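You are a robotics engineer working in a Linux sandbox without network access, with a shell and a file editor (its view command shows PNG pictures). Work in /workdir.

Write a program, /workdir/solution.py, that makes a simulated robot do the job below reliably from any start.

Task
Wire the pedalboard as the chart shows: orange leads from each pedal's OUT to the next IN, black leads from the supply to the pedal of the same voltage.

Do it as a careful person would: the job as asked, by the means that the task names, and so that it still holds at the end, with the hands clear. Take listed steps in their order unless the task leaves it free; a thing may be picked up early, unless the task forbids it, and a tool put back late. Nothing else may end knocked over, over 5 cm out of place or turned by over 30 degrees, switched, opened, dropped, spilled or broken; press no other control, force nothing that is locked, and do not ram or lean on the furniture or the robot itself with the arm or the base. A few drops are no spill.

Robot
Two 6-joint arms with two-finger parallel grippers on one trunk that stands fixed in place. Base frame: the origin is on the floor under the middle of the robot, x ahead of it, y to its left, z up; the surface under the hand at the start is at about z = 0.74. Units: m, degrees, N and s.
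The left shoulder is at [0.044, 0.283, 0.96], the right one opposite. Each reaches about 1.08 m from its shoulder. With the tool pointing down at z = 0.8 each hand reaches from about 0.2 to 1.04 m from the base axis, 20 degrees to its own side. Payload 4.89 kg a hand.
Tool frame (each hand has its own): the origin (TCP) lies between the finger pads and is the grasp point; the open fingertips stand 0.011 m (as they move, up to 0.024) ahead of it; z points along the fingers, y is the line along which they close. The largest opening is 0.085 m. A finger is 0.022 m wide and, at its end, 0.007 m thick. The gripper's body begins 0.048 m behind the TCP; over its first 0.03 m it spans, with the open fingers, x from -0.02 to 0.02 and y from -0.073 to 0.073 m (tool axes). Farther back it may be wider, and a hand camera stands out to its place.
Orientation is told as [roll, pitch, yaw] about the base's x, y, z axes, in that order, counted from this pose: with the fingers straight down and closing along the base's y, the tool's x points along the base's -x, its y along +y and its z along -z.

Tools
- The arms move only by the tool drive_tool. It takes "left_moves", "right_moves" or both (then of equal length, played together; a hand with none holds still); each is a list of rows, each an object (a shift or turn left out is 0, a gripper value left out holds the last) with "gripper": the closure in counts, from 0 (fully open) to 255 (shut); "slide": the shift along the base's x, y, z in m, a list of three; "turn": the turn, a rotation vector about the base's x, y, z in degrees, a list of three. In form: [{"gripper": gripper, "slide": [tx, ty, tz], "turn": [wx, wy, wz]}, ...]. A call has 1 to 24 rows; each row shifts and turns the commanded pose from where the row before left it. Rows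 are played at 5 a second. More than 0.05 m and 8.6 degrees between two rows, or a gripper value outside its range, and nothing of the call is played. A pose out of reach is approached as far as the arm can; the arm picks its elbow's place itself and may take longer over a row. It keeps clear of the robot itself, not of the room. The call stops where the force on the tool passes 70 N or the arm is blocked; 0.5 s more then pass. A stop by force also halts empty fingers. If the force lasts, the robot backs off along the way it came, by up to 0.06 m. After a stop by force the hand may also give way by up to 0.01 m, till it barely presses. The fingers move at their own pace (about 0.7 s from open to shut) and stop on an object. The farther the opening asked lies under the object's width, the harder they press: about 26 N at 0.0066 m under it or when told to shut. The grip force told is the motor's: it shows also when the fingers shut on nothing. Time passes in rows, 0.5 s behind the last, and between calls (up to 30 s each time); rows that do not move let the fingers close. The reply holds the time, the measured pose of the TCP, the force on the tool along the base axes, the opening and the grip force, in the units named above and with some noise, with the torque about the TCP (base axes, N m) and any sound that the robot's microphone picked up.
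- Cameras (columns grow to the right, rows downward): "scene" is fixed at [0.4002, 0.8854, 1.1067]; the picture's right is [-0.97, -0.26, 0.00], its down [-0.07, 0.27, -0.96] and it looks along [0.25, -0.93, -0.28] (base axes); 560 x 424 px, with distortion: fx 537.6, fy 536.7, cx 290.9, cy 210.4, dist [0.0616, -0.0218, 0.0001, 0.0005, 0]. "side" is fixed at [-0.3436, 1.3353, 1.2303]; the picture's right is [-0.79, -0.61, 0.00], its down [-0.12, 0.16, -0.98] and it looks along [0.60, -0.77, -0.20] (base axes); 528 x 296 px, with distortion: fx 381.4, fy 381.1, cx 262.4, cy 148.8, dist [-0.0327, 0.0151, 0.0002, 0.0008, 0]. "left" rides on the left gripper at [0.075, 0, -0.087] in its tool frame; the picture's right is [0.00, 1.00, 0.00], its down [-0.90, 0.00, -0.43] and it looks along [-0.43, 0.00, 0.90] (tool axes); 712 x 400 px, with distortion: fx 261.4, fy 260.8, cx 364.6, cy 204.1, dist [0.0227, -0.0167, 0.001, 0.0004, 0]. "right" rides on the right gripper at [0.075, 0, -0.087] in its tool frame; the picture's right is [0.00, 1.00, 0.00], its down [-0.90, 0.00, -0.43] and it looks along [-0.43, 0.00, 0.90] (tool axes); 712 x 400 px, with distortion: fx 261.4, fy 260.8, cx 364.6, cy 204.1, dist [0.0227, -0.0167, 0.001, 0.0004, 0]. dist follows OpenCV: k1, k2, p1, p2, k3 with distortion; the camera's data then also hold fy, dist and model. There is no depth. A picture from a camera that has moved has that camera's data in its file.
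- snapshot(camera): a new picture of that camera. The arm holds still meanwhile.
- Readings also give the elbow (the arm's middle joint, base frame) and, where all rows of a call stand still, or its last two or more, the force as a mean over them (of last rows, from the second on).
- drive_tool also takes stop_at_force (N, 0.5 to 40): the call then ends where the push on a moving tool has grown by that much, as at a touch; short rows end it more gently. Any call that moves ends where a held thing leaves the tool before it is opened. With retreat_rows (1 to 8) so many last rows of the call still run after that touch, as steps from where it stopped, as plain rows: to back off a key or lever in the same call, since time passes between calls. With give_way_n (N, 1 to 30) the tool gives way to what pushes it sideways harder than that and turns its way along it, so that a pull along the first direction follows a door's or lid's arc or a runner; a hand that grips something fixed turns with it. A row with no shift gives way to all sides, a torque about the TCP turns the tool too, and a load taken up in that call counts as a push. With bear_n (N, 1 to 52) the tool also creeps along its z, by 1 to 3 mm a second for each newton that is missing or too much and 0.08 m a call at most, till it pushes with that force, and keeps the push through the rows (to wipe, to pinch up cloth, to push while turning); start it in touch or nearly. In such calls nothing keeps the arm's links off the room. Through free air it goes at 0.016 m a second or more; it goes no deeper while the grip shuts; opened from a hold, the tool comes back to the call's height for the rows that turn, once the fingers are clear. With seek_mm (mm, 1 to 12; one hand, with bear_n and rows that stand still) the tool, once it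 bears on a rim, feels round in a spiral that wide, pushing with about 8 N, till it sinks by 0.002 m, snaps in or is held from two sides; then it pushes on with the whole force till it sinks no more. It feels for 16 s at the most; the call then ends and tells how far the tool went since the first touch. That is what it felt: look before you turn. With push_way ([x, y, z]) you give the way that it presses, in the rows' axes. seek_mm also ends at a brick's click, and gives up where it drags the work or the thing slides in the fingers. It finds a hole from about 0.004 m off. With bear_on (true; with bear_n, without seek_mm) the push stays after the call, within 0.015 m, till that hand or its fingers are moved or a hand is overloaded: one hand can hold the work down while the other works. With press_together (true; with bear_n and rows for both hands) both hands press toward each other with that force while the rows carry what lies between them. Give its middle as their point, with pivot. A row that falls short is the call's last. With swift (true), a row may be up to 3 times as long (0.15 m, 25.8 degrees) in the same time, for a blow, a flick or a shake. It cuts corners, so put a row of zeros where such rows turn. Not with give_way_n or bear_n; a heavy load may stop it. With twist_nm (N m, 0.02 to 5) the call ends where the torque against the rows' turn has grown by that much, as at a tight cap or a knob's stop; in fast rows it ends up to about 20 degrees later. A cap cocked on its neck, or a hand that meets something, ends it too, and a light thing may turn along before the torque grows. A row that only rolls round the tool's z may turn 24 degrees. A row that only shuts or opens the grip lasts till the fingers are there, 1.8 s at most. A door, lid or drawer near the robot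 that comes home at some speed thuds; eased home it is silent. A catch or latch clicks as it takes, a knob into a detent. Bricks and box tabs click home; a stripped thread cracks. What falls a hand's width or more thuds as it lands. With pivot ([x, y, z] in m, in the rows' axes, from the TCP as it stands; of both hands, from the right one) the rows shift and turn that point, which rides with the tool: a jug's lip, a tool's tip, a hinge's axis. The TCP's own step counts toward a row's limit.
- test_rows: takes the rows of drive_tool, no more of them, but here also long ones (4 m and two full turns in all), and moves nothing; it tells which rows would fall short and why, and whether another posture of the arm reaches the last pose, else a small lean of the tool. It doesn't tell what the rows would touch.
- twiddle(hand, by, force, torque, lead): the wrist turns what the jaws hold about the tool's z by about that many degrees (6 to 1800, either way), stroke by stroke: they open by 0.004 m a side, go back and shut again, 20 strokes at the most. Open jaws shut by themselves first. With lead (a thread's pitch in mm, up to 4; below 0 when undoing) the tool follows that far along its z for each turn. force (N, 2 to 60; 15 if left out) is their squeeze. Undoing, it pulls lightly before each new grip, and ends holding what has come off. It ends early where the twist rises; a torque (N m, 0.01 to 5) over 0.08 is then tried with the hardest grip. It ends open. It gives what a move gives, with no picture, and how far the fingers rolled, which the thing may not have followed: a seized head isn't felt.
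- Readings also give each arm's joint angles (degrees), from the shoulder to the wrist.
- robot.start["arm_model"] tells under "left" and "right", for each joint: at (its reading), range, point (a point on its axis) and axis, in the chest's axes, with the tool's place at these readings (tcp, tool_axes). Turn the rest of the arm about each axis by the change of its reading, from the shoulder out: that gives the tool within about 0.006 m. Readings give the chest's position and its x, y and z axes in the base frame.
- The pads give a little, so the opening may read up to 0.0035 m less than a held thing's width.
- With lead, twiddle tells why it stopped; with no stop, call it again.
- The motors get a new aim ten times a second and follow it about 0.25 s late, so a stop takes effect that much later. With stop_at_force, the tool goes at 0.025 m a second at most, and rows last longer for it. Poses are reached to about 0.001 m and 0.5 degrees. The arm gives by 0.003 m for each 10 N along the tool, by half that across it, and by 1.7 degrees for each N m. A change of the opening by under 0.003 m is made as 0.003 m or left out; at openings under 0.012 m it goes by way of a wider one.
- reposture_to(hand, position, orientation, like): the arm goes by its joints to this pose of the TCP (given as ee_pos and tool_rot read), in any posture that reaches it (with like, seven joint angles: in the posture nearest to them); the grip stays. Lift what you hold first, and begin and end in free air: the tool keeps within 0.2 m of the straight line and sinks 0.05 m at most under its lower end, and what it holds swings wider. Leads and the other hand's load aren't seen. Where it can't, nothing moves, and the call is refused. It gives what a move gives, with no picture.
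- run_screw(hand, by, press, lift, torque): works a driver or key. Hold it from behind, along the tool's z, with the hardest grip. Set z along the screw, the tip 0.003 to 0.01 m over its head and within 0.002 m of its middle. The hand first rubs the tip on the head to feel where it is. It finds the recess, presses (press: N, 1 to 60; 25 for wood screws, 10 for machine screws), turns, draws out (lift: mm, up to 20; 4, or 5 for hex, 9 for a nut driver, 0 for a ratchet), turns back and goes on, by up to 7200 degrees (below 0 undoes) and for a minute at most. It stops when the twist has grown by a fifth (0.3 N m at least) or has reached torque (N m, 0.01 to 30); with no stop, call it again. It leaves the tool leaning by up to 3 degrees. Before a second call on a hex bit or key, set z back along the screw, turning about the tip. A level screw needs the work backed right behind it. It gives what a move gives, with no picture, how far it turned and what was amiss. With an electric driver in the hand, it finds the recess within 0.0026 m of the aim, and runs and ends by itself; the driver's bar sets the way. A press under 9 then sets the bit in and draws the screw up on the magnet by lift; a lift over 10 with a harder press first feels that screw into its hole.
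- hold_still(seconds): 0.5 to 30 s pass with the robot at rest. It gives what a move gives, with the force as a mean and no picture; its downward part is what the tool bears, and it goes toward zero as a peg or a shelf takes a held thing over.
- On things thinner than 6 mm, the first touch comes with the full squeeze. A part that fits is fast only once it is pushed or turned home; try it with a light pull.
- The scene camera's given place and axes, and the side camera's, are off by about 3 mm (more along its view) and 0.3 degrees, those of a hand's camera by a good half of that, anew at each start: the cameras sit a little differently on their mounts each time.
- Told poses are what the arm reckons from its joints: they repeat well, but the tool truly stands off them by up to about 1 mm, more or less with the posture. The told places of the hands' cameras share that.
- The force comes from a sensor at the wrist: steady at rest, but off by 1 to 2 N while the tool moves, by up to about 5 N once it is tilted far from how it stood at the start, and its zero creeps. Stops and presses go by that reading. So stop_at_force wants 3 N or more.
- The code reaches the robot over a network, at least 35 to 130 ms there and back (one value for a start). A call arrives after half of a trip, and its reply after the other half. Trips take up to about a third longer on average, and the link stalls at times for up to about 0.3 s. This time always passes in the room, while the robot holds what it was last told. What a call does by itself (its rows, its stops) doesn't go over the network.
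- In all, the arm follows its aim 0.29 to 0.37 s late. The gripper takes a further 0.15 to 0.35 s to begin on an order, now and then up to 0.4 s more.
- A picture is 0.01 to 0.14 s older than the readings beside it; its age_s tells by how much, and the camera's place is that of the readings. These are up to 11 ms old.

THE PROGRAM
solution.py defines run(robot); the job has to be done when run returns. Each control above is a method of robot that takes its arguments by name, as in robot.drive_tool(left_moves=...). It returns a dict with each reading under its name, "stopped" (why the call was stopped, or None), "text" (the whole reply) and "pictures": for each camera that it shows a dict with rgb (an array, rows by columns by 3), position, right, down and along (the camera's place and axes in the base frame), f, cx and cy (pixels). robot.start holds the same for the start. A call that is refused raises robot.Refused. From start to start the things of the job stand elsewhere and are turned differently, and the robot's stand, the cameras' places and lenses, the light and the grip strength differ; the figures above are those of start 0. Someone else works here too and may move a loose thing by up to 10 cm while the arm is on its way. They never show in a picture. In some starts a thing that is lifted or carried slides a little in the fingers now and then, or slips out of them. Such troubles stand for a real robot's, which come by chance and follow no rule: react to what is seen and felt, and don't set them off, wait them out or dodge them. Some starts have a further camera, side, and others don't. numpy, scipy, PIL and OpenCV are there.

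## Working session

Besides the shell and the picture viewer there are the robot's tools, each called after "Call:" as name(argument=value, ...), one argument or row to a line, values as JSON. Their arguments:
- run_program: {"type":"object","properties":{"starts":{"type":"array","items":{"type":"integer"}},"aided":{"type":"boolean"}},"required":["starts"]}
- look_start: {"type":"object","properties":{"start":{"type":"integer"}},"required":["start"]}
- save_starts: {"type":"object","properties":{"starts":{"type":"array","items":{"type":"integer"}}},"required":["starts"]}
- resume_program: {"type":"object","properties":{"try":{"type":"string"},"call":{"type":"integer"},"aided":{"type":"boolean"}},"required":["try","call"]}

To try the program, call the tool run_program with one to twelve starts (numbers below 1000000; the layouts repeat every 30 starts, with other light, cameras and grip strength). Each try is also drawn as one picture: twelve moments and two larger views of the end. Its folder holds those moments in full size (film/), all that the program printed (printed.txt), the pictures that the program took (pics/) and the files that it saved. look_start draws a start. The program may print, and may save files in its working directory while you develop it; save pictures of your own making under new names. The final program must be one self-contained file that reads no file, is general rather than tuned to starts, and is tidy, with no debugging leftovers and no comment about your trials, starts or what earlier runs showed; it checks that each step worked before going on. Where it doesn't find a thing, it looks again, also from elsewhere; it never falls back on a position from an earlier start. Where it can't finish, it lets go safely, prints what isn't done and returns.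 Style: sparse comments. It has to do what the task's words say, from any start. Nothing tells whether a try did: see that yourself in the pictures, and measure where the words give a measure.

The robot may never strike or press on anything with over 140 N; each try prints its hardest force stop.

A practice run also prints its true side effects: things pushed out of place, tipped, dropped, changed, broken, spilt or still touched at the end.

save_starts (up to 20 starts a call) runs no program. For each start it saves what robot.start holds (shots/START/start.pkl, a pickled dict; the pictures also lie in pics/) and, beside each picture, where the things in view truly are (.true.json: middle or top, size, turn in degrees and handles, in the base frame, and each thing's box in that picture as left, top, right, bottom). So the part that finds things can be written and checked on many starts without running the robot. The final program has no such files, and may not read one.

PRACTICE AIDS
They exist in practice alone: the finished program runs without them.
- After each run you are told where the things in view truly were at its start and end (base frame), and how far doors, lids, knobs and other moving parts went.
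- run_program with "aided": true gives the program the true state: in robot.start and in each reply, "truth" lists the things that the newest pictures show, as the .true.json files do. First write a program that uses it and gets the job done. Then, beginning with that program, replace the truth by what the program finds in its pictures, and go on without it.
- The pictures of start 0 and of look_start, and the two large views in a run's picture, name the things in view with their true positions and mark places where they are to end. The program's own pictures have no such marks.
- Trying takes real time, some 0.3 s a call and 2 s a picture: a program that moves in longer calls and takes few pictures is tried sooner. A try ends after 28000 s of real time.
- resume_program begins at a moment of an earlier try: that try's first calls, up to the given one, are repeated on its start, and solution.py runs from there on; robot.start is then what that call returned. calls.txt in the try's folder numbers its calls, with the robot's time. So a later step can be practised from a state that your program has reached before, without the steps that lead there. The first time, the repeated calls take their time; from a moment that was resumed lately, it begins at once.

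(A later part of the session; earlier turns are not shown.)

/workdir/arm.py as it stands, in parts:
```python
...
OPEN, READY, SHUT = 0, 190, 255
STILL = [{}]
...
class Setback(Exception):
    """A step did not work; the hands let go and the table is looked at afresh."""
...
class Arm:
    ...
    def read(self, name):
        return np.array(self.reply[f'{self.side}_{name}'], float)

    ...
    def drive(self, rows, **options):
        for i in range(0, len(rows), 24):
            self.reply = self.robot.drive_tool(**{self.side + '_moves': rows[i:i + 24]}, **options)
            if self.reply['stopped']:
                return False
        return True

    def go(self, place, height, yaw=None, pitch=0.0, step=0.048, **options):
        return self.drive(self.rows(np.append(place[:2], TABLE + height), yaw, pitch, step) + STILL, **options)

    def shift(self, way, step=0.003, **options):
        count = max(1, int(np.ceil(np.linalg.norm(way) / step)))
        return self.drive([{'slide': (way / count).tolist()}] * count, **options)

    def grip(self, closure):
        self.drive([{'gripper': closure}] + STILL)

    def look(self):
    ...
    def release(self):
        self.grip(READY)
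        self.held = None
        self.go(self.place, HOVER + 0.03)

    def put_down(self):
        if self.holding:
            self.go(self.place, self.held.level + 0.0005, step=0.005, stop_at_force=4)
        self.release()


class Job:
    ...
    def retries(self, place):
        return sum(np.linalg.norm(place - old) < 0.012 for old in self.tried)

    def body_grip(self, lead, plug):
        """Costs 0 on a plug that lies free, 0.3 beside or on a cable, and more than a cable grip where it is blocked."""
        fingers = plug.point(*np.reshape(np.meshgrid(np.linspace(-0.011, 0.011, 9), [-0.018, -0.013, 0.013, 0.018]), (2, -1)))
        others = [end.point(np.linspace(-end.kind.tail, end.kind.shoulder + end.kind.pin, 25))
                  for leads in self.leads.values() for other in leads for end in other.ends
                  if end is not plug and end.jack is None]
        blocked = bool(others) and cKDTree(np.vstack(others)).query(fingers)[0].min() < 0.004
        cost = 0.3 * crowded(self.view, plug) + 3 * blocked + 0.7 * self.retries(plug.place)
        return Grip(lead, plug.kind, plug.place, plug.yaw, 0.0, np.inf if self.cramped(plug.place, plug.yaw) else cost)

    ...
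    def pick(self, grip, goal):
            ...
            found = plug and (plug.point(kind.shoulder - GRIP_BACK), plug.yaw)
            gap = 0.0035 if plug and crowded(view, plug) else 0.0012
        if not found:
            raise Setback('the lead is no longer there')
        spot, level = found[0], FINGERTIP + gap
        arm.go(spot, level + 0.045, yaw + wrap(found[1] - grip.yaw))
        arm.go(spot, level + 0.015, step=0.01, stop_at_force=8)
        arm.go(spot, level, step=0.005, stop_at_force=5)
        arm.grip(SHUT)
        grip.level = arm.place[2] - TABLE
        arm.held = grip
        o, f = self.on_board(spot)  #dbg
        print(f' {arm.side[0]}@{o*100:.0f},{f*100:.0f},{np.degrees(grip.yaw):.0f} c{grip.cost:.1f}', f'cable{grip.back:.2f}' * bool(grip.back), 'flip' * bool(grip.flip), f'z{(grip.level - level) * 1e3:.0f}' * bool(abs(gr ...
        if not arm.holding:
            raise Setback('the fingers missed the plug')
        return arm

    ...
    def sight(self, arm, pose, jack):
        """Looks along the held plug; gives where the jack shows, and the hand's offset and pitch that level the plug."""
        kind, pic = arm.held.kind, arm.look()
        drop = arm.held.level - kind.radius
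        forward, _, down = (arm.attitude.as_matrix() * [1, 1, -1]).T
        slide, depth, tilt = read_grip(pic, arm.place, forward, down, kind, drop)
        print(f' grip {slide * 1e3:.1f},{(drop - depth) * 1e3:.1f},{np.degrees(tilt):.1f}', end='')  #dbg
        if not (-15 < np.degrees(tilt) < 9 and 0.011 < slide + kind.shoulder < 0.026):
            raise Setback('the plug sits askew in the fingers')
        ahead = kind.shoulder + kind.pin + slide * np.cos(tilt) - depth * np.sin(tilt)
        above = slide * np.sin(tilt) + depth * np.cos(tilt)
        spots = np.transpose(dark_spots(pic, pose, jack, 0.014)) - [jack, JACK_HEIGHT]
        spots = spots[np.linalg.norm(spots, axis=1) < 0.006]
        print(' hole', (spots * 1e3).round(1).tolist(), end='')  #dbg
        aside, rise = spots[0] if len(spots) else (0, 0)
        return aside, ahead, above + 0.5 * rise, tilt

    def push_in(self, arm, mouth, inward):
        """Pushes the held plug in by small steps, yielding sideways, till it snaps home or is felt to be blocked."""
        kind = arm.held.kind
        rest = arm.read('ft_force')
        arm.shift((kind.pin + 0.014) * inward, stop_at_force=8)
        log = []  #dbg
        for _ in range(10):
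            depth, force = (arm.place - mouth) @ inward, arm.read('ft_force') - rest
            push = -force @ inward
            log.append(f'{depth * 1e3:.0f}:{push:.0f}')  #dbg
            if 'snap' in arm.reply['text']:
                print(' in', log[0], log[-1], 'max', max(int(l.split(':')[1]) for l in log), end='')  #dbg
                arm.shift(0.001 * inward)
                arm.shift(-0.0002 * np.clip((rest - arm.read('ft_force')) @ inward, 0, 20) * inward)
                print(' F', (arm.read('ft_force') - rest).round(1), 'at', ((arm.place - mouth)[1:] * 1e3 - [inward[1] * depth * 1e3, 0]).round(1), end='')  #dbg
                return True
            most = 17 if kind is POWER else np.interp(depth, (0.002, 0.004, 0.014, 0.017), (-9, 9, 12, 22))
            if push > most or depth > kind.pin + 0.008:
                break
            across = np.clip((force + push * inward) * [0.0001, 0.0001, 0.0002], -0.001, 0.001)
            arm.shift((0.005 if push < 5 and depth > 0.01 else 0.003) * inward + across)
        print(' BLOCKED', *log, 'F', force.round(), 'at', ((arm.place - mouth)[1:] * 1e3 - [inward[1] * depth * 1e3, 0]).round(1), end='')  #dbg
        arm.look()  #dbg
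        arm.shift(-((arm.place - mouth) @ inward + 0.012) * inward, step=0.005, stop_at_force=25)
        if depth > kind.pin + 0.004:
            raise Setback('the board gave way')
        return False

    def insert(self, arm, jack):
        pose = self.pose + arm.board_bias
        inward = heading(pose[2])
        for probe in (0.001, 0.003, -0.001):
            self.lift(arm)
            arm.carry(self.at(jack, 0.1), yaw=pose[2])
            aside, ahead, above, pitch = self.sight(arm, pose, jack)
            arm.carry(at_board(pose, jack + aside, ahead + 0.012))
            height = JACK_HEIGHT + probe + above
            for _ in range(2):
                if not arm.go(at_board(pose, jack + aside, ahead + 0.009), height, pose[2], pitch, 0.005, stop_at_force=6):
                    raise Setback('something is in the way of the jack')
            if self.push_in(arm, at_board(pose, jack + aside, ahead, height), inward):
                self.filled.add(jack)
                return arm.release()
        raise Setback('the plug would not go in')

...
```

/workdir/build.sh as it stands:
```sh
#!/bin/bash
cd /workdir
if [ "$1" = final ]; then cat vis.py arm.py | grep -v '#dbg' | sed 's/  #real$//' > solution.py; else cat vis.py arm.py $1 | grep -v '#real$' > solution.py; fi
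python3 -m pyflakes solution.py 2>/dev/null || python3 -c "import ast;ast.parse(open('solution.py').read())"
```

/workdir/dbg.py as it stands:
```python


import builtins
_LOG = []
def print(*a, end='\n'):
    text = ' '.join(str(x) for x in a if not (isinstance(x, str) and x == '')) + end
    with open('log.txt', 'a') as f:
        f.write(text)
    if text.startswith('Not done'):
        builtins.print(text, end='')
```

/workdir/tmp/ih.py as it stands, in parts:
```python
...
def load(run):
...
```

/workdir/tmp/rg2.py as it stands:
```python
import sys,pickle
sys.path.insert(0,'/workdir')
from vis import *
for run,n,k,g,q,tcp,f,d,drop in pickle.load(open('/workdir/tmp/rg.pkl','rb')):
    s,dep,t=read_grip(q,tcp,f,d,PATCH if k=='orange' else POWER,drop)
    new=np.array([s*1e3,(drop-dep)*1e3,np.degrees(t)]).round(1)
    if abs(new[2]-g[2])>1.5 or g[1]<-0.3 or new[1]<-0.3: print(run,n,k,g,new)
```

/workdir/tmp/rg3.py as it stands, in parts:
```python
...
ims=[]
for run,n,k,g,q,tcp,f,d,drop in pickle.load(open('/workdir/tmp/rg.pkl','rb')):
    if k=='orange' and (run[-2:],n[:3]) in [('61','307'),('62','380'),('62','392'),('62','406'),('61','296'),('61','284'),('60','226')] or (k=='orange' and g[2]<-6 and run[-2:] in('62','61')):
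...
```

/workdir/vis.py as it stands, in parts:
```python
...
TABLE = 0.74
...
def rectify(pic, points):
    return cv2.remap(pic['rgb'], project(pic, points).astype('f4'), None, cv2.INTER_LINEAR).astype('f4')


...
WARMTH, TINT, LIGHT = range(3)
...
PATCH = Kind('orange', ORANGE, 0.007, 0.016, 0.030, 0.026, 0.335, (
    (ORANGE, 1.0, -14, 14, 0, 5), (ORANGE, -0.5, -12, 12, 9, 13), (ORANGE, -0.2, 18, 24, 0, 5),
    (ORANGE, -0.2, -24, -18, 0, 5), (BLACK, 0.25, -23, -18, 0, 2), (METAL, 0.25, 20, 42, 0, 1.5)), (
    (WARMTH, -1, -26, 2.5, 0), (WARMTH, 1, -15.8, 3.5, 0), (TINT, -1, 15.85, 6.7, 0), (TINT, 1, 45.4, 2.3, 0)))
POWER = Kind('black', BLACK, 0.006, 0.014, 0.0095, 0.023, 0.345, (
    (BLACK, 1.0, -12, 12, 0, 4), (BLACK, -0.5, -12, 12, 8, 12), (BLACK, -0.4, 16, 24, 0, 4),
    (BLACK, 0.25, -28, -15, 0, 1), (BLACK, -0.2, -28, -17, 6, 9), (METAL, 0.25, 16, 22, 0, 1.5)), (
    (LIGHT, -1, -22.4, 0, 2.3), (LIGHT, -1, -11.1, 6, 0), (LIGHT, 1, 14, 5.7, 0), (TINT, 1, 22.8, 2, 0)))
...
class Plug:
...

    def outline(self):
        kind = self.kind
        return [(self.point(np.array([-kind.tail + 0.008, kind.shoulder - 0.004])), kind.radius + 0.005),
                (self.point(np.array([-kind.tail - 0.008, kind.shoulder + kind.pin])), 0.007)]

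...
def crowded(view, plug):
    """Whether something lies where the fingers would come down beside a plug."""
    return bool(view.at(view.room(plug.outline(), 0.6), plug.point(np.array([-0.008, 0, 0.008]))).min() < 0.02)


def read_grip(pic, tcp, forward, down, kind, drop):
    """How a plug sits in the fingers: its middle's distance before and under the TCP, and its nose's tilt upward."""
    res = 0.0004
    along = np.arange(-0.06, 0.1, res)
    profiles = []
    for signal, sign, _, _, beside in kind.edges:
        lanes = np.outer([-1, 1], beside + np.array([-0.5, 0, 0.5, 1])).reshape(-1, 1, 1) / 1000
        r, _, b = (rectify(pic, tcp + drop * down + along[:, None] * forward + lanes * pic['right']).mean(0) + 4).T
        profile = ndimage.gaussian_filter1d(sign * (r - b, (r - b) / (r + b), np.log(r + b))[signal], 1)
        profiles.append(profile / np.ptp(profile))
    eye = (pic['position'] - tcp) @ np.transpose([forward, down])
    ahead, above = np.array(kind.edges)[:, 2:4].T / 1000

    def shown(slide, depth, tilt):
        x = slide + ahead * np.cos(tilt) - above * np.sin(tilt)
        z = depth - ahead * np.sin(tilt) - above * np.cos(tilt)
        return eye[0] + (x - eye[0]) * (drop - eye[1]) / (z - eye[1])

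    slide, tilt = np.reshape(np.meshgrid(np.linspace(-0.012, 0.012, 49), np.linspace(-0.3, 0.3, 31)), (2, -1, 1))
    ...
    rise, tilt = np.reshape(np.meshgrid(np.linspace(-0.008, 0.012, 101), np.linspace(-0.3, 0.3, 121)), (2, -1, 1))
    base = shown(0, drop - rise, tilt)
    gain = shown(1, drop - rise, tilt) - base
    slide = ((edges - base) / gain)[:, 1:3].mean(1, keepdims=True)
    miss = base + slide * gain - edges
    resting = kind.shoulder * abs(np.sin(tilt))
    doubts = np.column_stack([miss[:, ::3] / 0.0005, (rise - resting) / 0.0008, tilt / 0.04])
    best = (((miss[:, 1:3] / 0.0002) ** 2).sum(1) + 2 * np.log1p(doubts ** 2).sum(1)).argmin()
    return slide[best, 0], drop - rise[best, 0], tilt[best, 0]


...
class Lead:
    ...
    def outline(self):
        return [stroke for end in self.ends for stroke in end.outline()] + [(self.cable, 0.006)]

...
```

View /workdir/tmp/a.png

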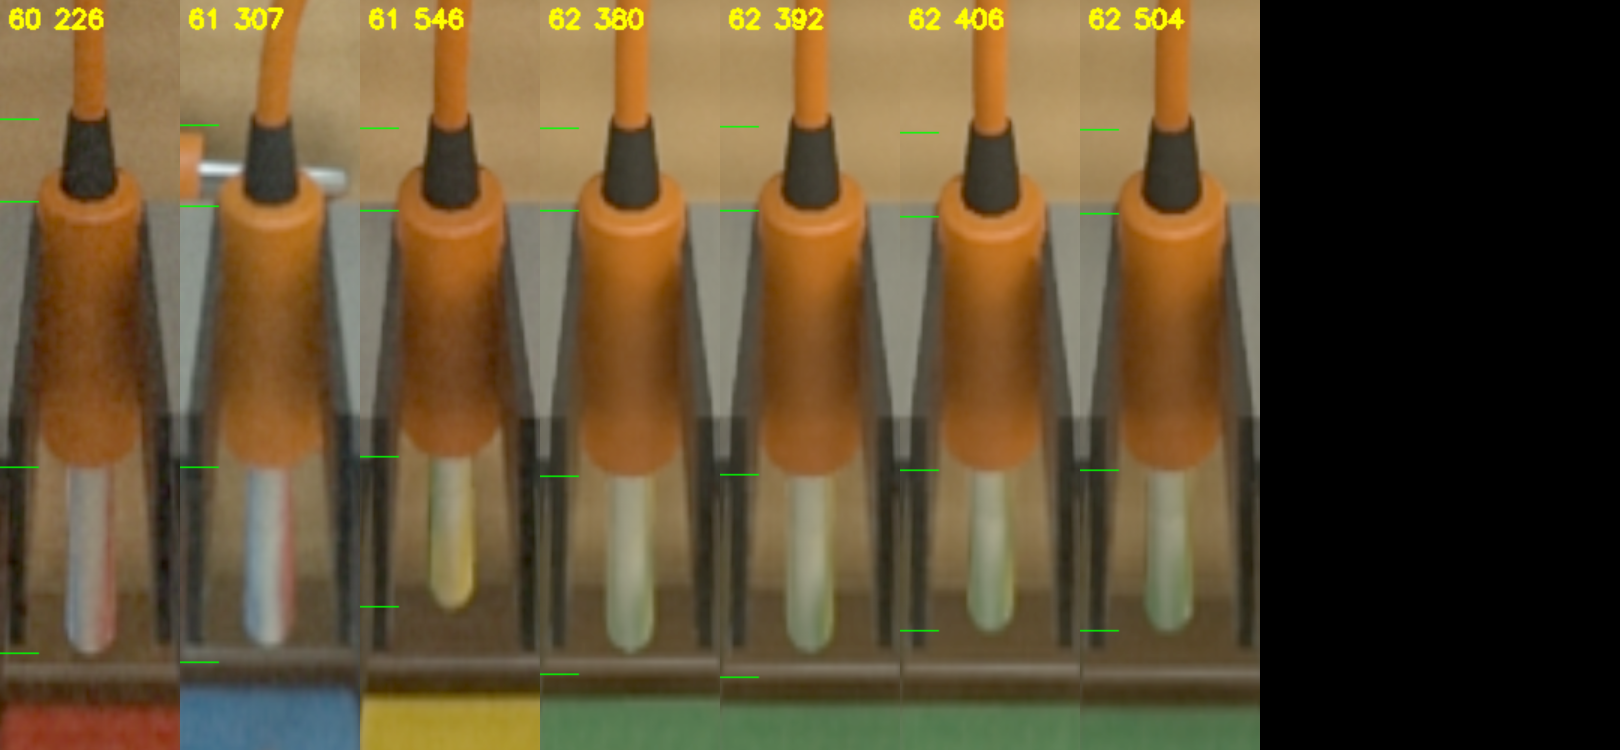

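```bash
cd /workdir && cp vis.py tmp/vis_v4.py && cp arm.py tmp/arm_v4.py && cat > tmp/rg4.py <<'E'
import sys,pickle
sys.path.insert(0,'/workdir')
from vis import *
import vis, inspect
np.set_printoptions(suppress=True,linewidth=200,precision=2)
src=inspect.getsource(vis.read_grip).replace("return slide[best, 0], drop - rise[best, 0], tilt[best, 0]","return np.r_[slide[best, 0]*1e3, rise[best, 0]*1e3, np.degrees(tilt[best, 0]), edges*1e3, miss[best]*1e3]")
ns=dict(vars(vis)); exec(src,ns)
src2=src.replace("""        profile = ndimage.gaussian_filter1d(sign""","""        if signal == TINT and sign > 0:
            lanes = np.outer([-1, 1], [4.2, 4.6, 5.0]).reshape(-1, 1, 1) / 1000
            r2, _, b2 = (rectify(pic, tcp + drop * down + along[:, None] * forward + lanes * pic['right']).mean(0) + 4).T
            profile = ndimage.gaussian_filter1d((r - b) / (r + b) - (r2 - b2) / (r2 + b2), 1)
            own = ndimage.gaussian_filter1d((r - b) / (r + b), 1)
            profiles.append(profile / np.ptp(own)); continue
        profile = ndimage.gaussian_filter1d(sign""")
ns2=dict(vars(vis)); exec(src2,ns2)
R={'orange':[],'black':[]}
for run,n,k,g,q,tcp,f,d,drop in pickle.load(open('/workdir/tmp/rg.pkl','rb')):
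    kind=PATCH if k=='orange' else POWER
    a=ns['read_grip'](q,tcp,f,d,kind,drop); b=ns2['read_grip'](q,tcp,f,d,kind,drop)
    R[k].append((a,b))
    if abs(a[2]-b[2])>1.2 or abs(a[6]-b[6])>0.6: print(run,n,k,a[:3],b[:3],a[6].round(1),b[6].round(1))
for k in R:
    A=np.array(R[k]); lev=(abs(A[:,0,2])<3)&(abs(A[:,1,2])<3)
    print(k,len(A),lev.sum()); print(A[lev].mean(0)); print(A[lev].std(0))
E
python3 tmp/rg4.py
```

```text
023_start60 196_left orange [0.65 0.   0.29] [ 0.31  0.4  -0.57] 49.0 47.3
023_start60 352_right orange [-0.87  0.2   1.15] [-0.9   0.2   0.29] 50.2 46.0
023_start60 405_right orange [-1.01  0.2   1.43] [-1.06  0.2   0.29] 48.8 46.1
023_start60 436_right orange [-0.16 -0.2   0.  ] [-0.32  0.   -0.29] 51.9 47.6
023_start61 283_left orange [ 0.85 -0.2   0.  ] [ 0.33  0.4  -1.43] 49.3 47.5
023_start61 307_left orange [ 2.23 -2.    0.  ] [-0.02  0.8  -3.15] 48.3 46.1
023_start61 368_right orange [-1.63  0.2   0.57] [-1.49  0.    0.29] 49.3 46.8
023_start61 442_right orange [0.24 0.   0.29] [-0.44  0.8  -1.43] 48.7 46.8
023_start61 472_right orange [-0.08  0.    0.57] [-0.27  0.2  -0.29] 51.5 47.8
023_start61 591_right orange [0.65 1.   3.44] [0.63 1.   2.86] 53.0 52.4
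023_start62 194_left orange [-0.98 -0.2   0.29] [-1.16  0.   -0.29] 48.4 46.6
023_start62 295_left orange [-0.54 -0.2   0.  ] [-1.39  0.8  -2.29] 47.5 45.0
023_start62 326_right orange [0.69 0.2  0.86] [ 0.33  0.6  -0.57] 52.3 48.4
023_start62 380_right orange [ 1.84 -0.4   0.  ] [ 0.64  1.   -2.86] 49.8 46.8
023_start62 392_right orange [ 1.8  -0.4  -0.29] [ 0.62  1.   -2.86] 50.4 46.9
023_start62 471_right orange [0.33 0.4  1.43] [0.29 0.4  0.57] 50.5 48.4
023_start63 256_left orange [0.11 0.2  1.15] [0.07 0.2  0.  ] 50.1 48.3
023_start63 383_left orange [0.42 0.2  0.86] [ 0.22  0.4  -0.29] 49.7 47.4
023_start63 437_right orange [-1.08  0.2   0.86] [-0.97  0.    0.  ] 49.2 46.9
023_start63 467_right orange [-1.4   0.2  -2.01] [-1.4   0.2  -2.01] 50.2 45.2
023_start65 387_right orange [0.83 0.2  1.15] [0.63 0.4  0.  ] 53.0 49.0
023_start65 440_right orange [0.1  0.2  0.86] [-0.08  0.4   0.  ] 52.9 48.3
023_start68 164_left orange [0.3  0.2  1.15] [-0.07  0.6  -0.29] 51.4 48.2
023_start68 178_left orange [0.22 0.2  1.15] [0.01 0.4  0.  ] 51.2 48.3
023_start68 226_left orange [0.17 0.2  1.15] [-0.36  0.8  -0.57] 49.7 47.9
023_start68 285_left orange [-1.45  0.2   1.15] [-1.49  0.2   0.29] 49.7 47.1
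023_start68 315_right orange [-0.63 -0.2   0.  ] [-1.12  0.4  -1.43] 49.6 46.0
023_start68 369_right orange [-0.43 -0.2   0.57] [-0.94  0.4  -1.15] 48.5 46.4
023_start68 400_right orange [-1.64 -0.2   0.  ] [-1.8   0.   -0.29] 49.5 45.9
023_start70 462_right orange [-0.49 -0.2   0.  ] [-0.82  0.2  -0.86] 49.6 46.7
023_start70 493_right orange [-1.17 -0.2  -0.29] [-1.66  0.4  -1.15] 48.9 45.8
023_start73 227_left orange [2.35 0.4  1.43] [2.16 0.6  0.57] 54.5 51.3
023_start73 281_right orange [0.68 0.   0.29] [ 0.5   0.2  -0.29] 52.5 48.5
023_start73 408_right orange [-0.99  0.2  -1.72] [-1.15  0.4  -2.01] 50.5 45.5
023_start73 439_right orange [-0.09 -0.2  -0.57] [-0.09 -0.2  -0.57] 50.5 47.3
023_start75 183_left orange [-0.72  0.2   1.15] [-0.77  0.2   0.  ] 49.1 47.3
023_start75 194_left orange [-0.86  0.4   1.43] [-0.76  0.2   0.29] 49.3 47.6
023_start75 301_right orange [-1.5   0.2   0.57] [-1.69  0.4  -0.29] 50.7 46.5
023_start75 332_left orange [0.63 0.   0.86] [ 0.1   0.6  -0.86] 49.6 47.8
023_start75 404_right orange [-0.56  0.2   0.86] [-0.92  0.6  -0.57] 48.7 46.5
023_start75 435_right orange [-1.3   0.    0.57] [-1.66  0.4  -0.86] 48.2 45.9
023_start77 227_left orange [ 0.9  -0.2   0.29] [ 0.55  0.2  -1.15] 49.5 47.7
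023_start77 280_right orange [-0.14  0.    0.29] [-0.5   0.4  -1.15] 48.3 45.9
023_start77 382_right orange [0.26 0.   0.29] [-0.11  0.4  -1.15] 50.4 47.2
023_start79 326_right orange [-1.33  0.2  -1.72] [-1.18  0.   -1.72] 50.1 45.4
023_start79 355_right orange [0.47 0.2  0.57] [0.65 0.   1.15] 49.5 50.1
023_start79 409_right orange [-0.4 -0.4  0. ] [-0.91  0.2  -1.15] 48.8 46.3
023_start79 440_right orange [-1.68  0.   -0.57] [-1.68  0.   -0.57] 49.8 45.9
023_start96 195_left orange [0.2 0.2 0. ] [ 0.02  0.4  -0.86] 48.6 47.6
023_start96 205_left orange [0.3  0.2  1.15] [0.26 0.2  0.29] 49.8 48.5
023_start96 401_left orange [-1.13  0.2   1.43] [-1.33  0.4   0.29] 49.0 47.4
023_start96 451_right orange [-0.69  0.   -0.86] [-1.19  0.6  -2.01] 50.7 45.6
023_start96 483_left orange [0.04 0.   0.86] [-0.32  0.4  -0.57] 49.2 47.6
023_start96 554_right orange [-1.17  0.2   0.86] [-1.35  0.4   0.  ] 50.6 47.0
023_start96 583_right orange [-0.75  0.2   0.86] [-0.77  0.2   0.29] 50.5 47.7
orange 92 80
[[ -0.32   0.09   0.18 -24.99 -14.04  21.75  49.14  -0.14  -0.04   0.04  -1.11]
 [ -0.48   0.27  -0.45 -24.99 -14.04  21.75  47.33  -0.04   0.05  -0.05   0.18]]
[[0.88 0.22 0.91 0.89 0.9  1.   1.75 0.15 0.06 0.06 1.44]
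 [0.81 0.26 0.92 0.89 0.9  1.   1.23 0.18 0.08 0.08 0.37]]
black 74 72
[[  2.54   0.01  -0.08 -19.7   -4.52  21.68  27.46  -0.13  -0.04   0.04  -0.22]
 [  2.53   0.02  -0.09 -19.7   -4.52  21.68  27.45  -0.13  -0.04   0.04  -0.21]]
[[0.94 0.15 0.68 0.96 0.99 1.09 1.12 0.33 0.05 0.05 0.22]
 [0.95 0.16 0.69 0.96 0.99 1.09 1.12 0.33 0.05 0.05 0.22]]
```

```bash
cd /workdir && python3 - <<'E'
s=open('vis.py').read()
old=s[s.index("    profiles = []\n    for signal, sign, _, _, beside in kind.edges:"):s.index("    eye = (pic['position'] - tcp) @ np.transpose([forward, down])")]
new='''
    def signals(beside):
        lanes = np.outer([-1, 1], beside).reshape(-1, 1, 1) / 1000
        r, _, b = (rectify(pic, tcp + drop * down + along[:, None] * forward + lanes * pic['right']).mean(0) + 4).T
        return ndimage.gaussian_filter1d([r - b, (r - b) / (r + b), np.log(r + b)], 1)

    profiles = np.array([sign * signals(beside + np.array([-0.5, 0, 0.5, 1]))[signal]
                         for signal, sign, _, _, beside in kind.edges])
    contrast = np.ptp(profiles, axis=1, keepdims=True)
    # What shows beside the pin too is background, not its tip.
    profiles[-1] -= signals([4.2, 4.6, 5])[TINT]
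    profiles /= contrast
'''
s=s.replace(old,new).replace("(TINT, 1, 45.4, 2.3, 0)","(TINT, 1, 45.1, 2.3, 0)")
s=s.replace('''    def outline(self):
        return [stroke for end in self.ends for stroke in end.outline()] + [(self.cable, 0.006)]

''','')
open('vis.py','w').write(s)

s=open('arm.py').read()
s=s.replace('''    def grip(self, closure):
        self.drive([{'gripper': closure}] + STILL)
''','''    def grip(self, closure, **options):
        return self.drive([{'gripper': closure}] + STILL, **options)
''')
s=s.replace('''    def put_down(self):
''','''    def withdraw(self):
        """Leaves a seated plug straight upward till no loop of cable can still hang on the fingers."""
        self.grip(READY)
        self.held = None
        place, yaw = self.place, self.yaw
        for turn in (0.7, -0.7, 0):
            if self.go(place, 0.25, stop_at_force=12):
                return
            print(' HOOKED', self.place.round(3), end='')  #dbg
            self.go(place, max(self.place[2] - TABLE - 0.03, 0.11), yaw + turn, step=0.01, stop_at_force=12)

    def put_down(self):
''')
s=s.replace("                return arm.release()\n        raise Setback('the plug would not go in')","                return arm.withdraw()\n        raise Setback('the plug would not go in')")
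s=s.replace('''        cost = 0.3 * crowded(self.view, plug) + 3 * blocked + 0.7 * self.retries(plug.place)
''','''        tight, retries = crowded(self.view, plug), self.retries(plug.place)
        cost = 0.3 * tight + 0.7 * retries + 3 * (blocked or tight and retries > 0)
''')
s=s.replace('''        arm.grip(SHUT)
        grip.level''','''        if not arm.grip(SHUT, stop_at_force=10):
            print(f' {arm.side[0]}@ c{grip.cost:.1f}', arm.read('ft_force'), arm.width, end='')  #dbg
            raise Setback('the fingers could not close')
        grip.level''')
s=s.replace("        for _ in range(10):\n            depth, force","        for _ in range(18):\n            depth, force")
s=s.replace("np.interp(depth, (0.002, 0.004, 0.014, 0.017), (-9, 9, 12, 22))","np.interp(depth, (0.004, 0.014, 0.017), (8, 12, 22))")
s=s.replace("            arm.shift((0.005 if push < 5 and depth > 0.01 else 0.003) * inward + across)\n",
"""            step = 0.001 if kind is PATCH and depth < 0.004 else 0.005 if push < 5 and depth > 0.01 else 0.003
            arm.shift(step * inward + across * step / max(step, 0.003))
""")
s=s.replace("print(' in', log[0], log[-1], 'max'","print(' in', *(log[:5] if depth > 0.02 and int(log[0].split(':')[0]) < 6 else log[:1]), log[-1], 'max'")
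open('arm.py','w').write(s)
E
grep -n "outline" vis.py arm.py; sed -i 's/^import vis, inspect/import vis, inspect/' tmp/rg2.py; python3 - <<'E'
import sys,pickle
sys.path.insert(0,'/workdir')
from vis import *
np.set_printoptions(suppress=True,linewidth=200,precision=2)
R={'orange':[],'black':[]}
for run,n,k,g,q,tcp,f,d,drop in pickle.load(open('/workdir/tmp/rg.pkl','rb')):
    s,dep,t=read_grip(q,tcp,f,d,PATCH if k=='orange' else POWER,drop)
    R[k].append([s*1e3,(drop-dep)*1e3,np.degrees(t)])
for k in R:
    A=np.array(R[k]); print(k,np.median(A,0)); print(np.sort(A[:,2]).round(1))
E
./build.sh dbg.py && python3 tmp/mock.py 017_start64 1.0 | tail -3
```

```text
vis.py:303:    def outline(self):
vis.py:347:    return bool(view.at(view.room(plug.outline(), 0.6), plug.point(np.array([-0.008, 0, 0.008]))).min() < 0.02)
arm.py:416:        room = self.view.room(own.outline() + [(grip.lead.cable_from(own)[:30], 0.006)] if own.jack is None else [])
orange [-0.35  0.2  -0.29]
[-8.6 -8.  -7.7 -7.4 -6.  -6.  -5.7 -4.  -3.7 -2.9 -2.9 -2.6 -2.6 -2.  -2.  -1.7 -1.7 -1.7 -1.7 -1.7 -1.7 -1.4 -1.1 -1.1 -1.1 -1.1 -0.9 -0.9 -0.9 -0.9 -0.9 -0.9 -0.9 -0.6 -0.6 -0.6 -0.6 -0.6 -0.6
 -0.6 -0.3 -0.3 -0.3 -0.3 -0.3 -0.3 -0.3 -0.3 -0.3  0.   0.   0.   0.   0.   0.   0.   0.   0.   0.   0.   0.   0.3  0.3  0.3  0.3  0.3  0.3  0.3  0.3  0.3  0.3  0.3  0.3  0.6  0.6  0.6  0.6  0.6
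  0.6  0.6  0.6  0.6  0.9  0.9  0.9  1.1  1.1  1.1  1.1  1.1  1.4  3.2]
black [2.55 0.   0.  ]
[-16.6 -10.3  -2.   -1.7  -1.4  -1.4  -1.1  -0.9  -0.9  -0.9  -0.9  -0.9  -0.9  -0.9  -0.9  -0.6  -0.6  -0.6  -0.6  -0.6  -0.6  -0.6  -0.6  -0.6  -0.6  -0.6  -0.3  -0.3  -0.3  -0.3  -0.3  -0.3  -0.3
   0.    0.    0.    0.    0.    0.    0.    0.    0.    0.    0.    0.    0.    0.3   0.3   0.3   0.3   0.3   0.3   0.3   0.3   0.3   0.3   0.3   0.6   0.6   0.6   0.6   0.6   0.6   0.6   0.6   0.6
   0.9   0.9   0.9   1.1   1.1   1.1   1.1   1.1]
Not done: SUPPLY to CHORUS
Not done: SUPPLY to FUZZ
302
```

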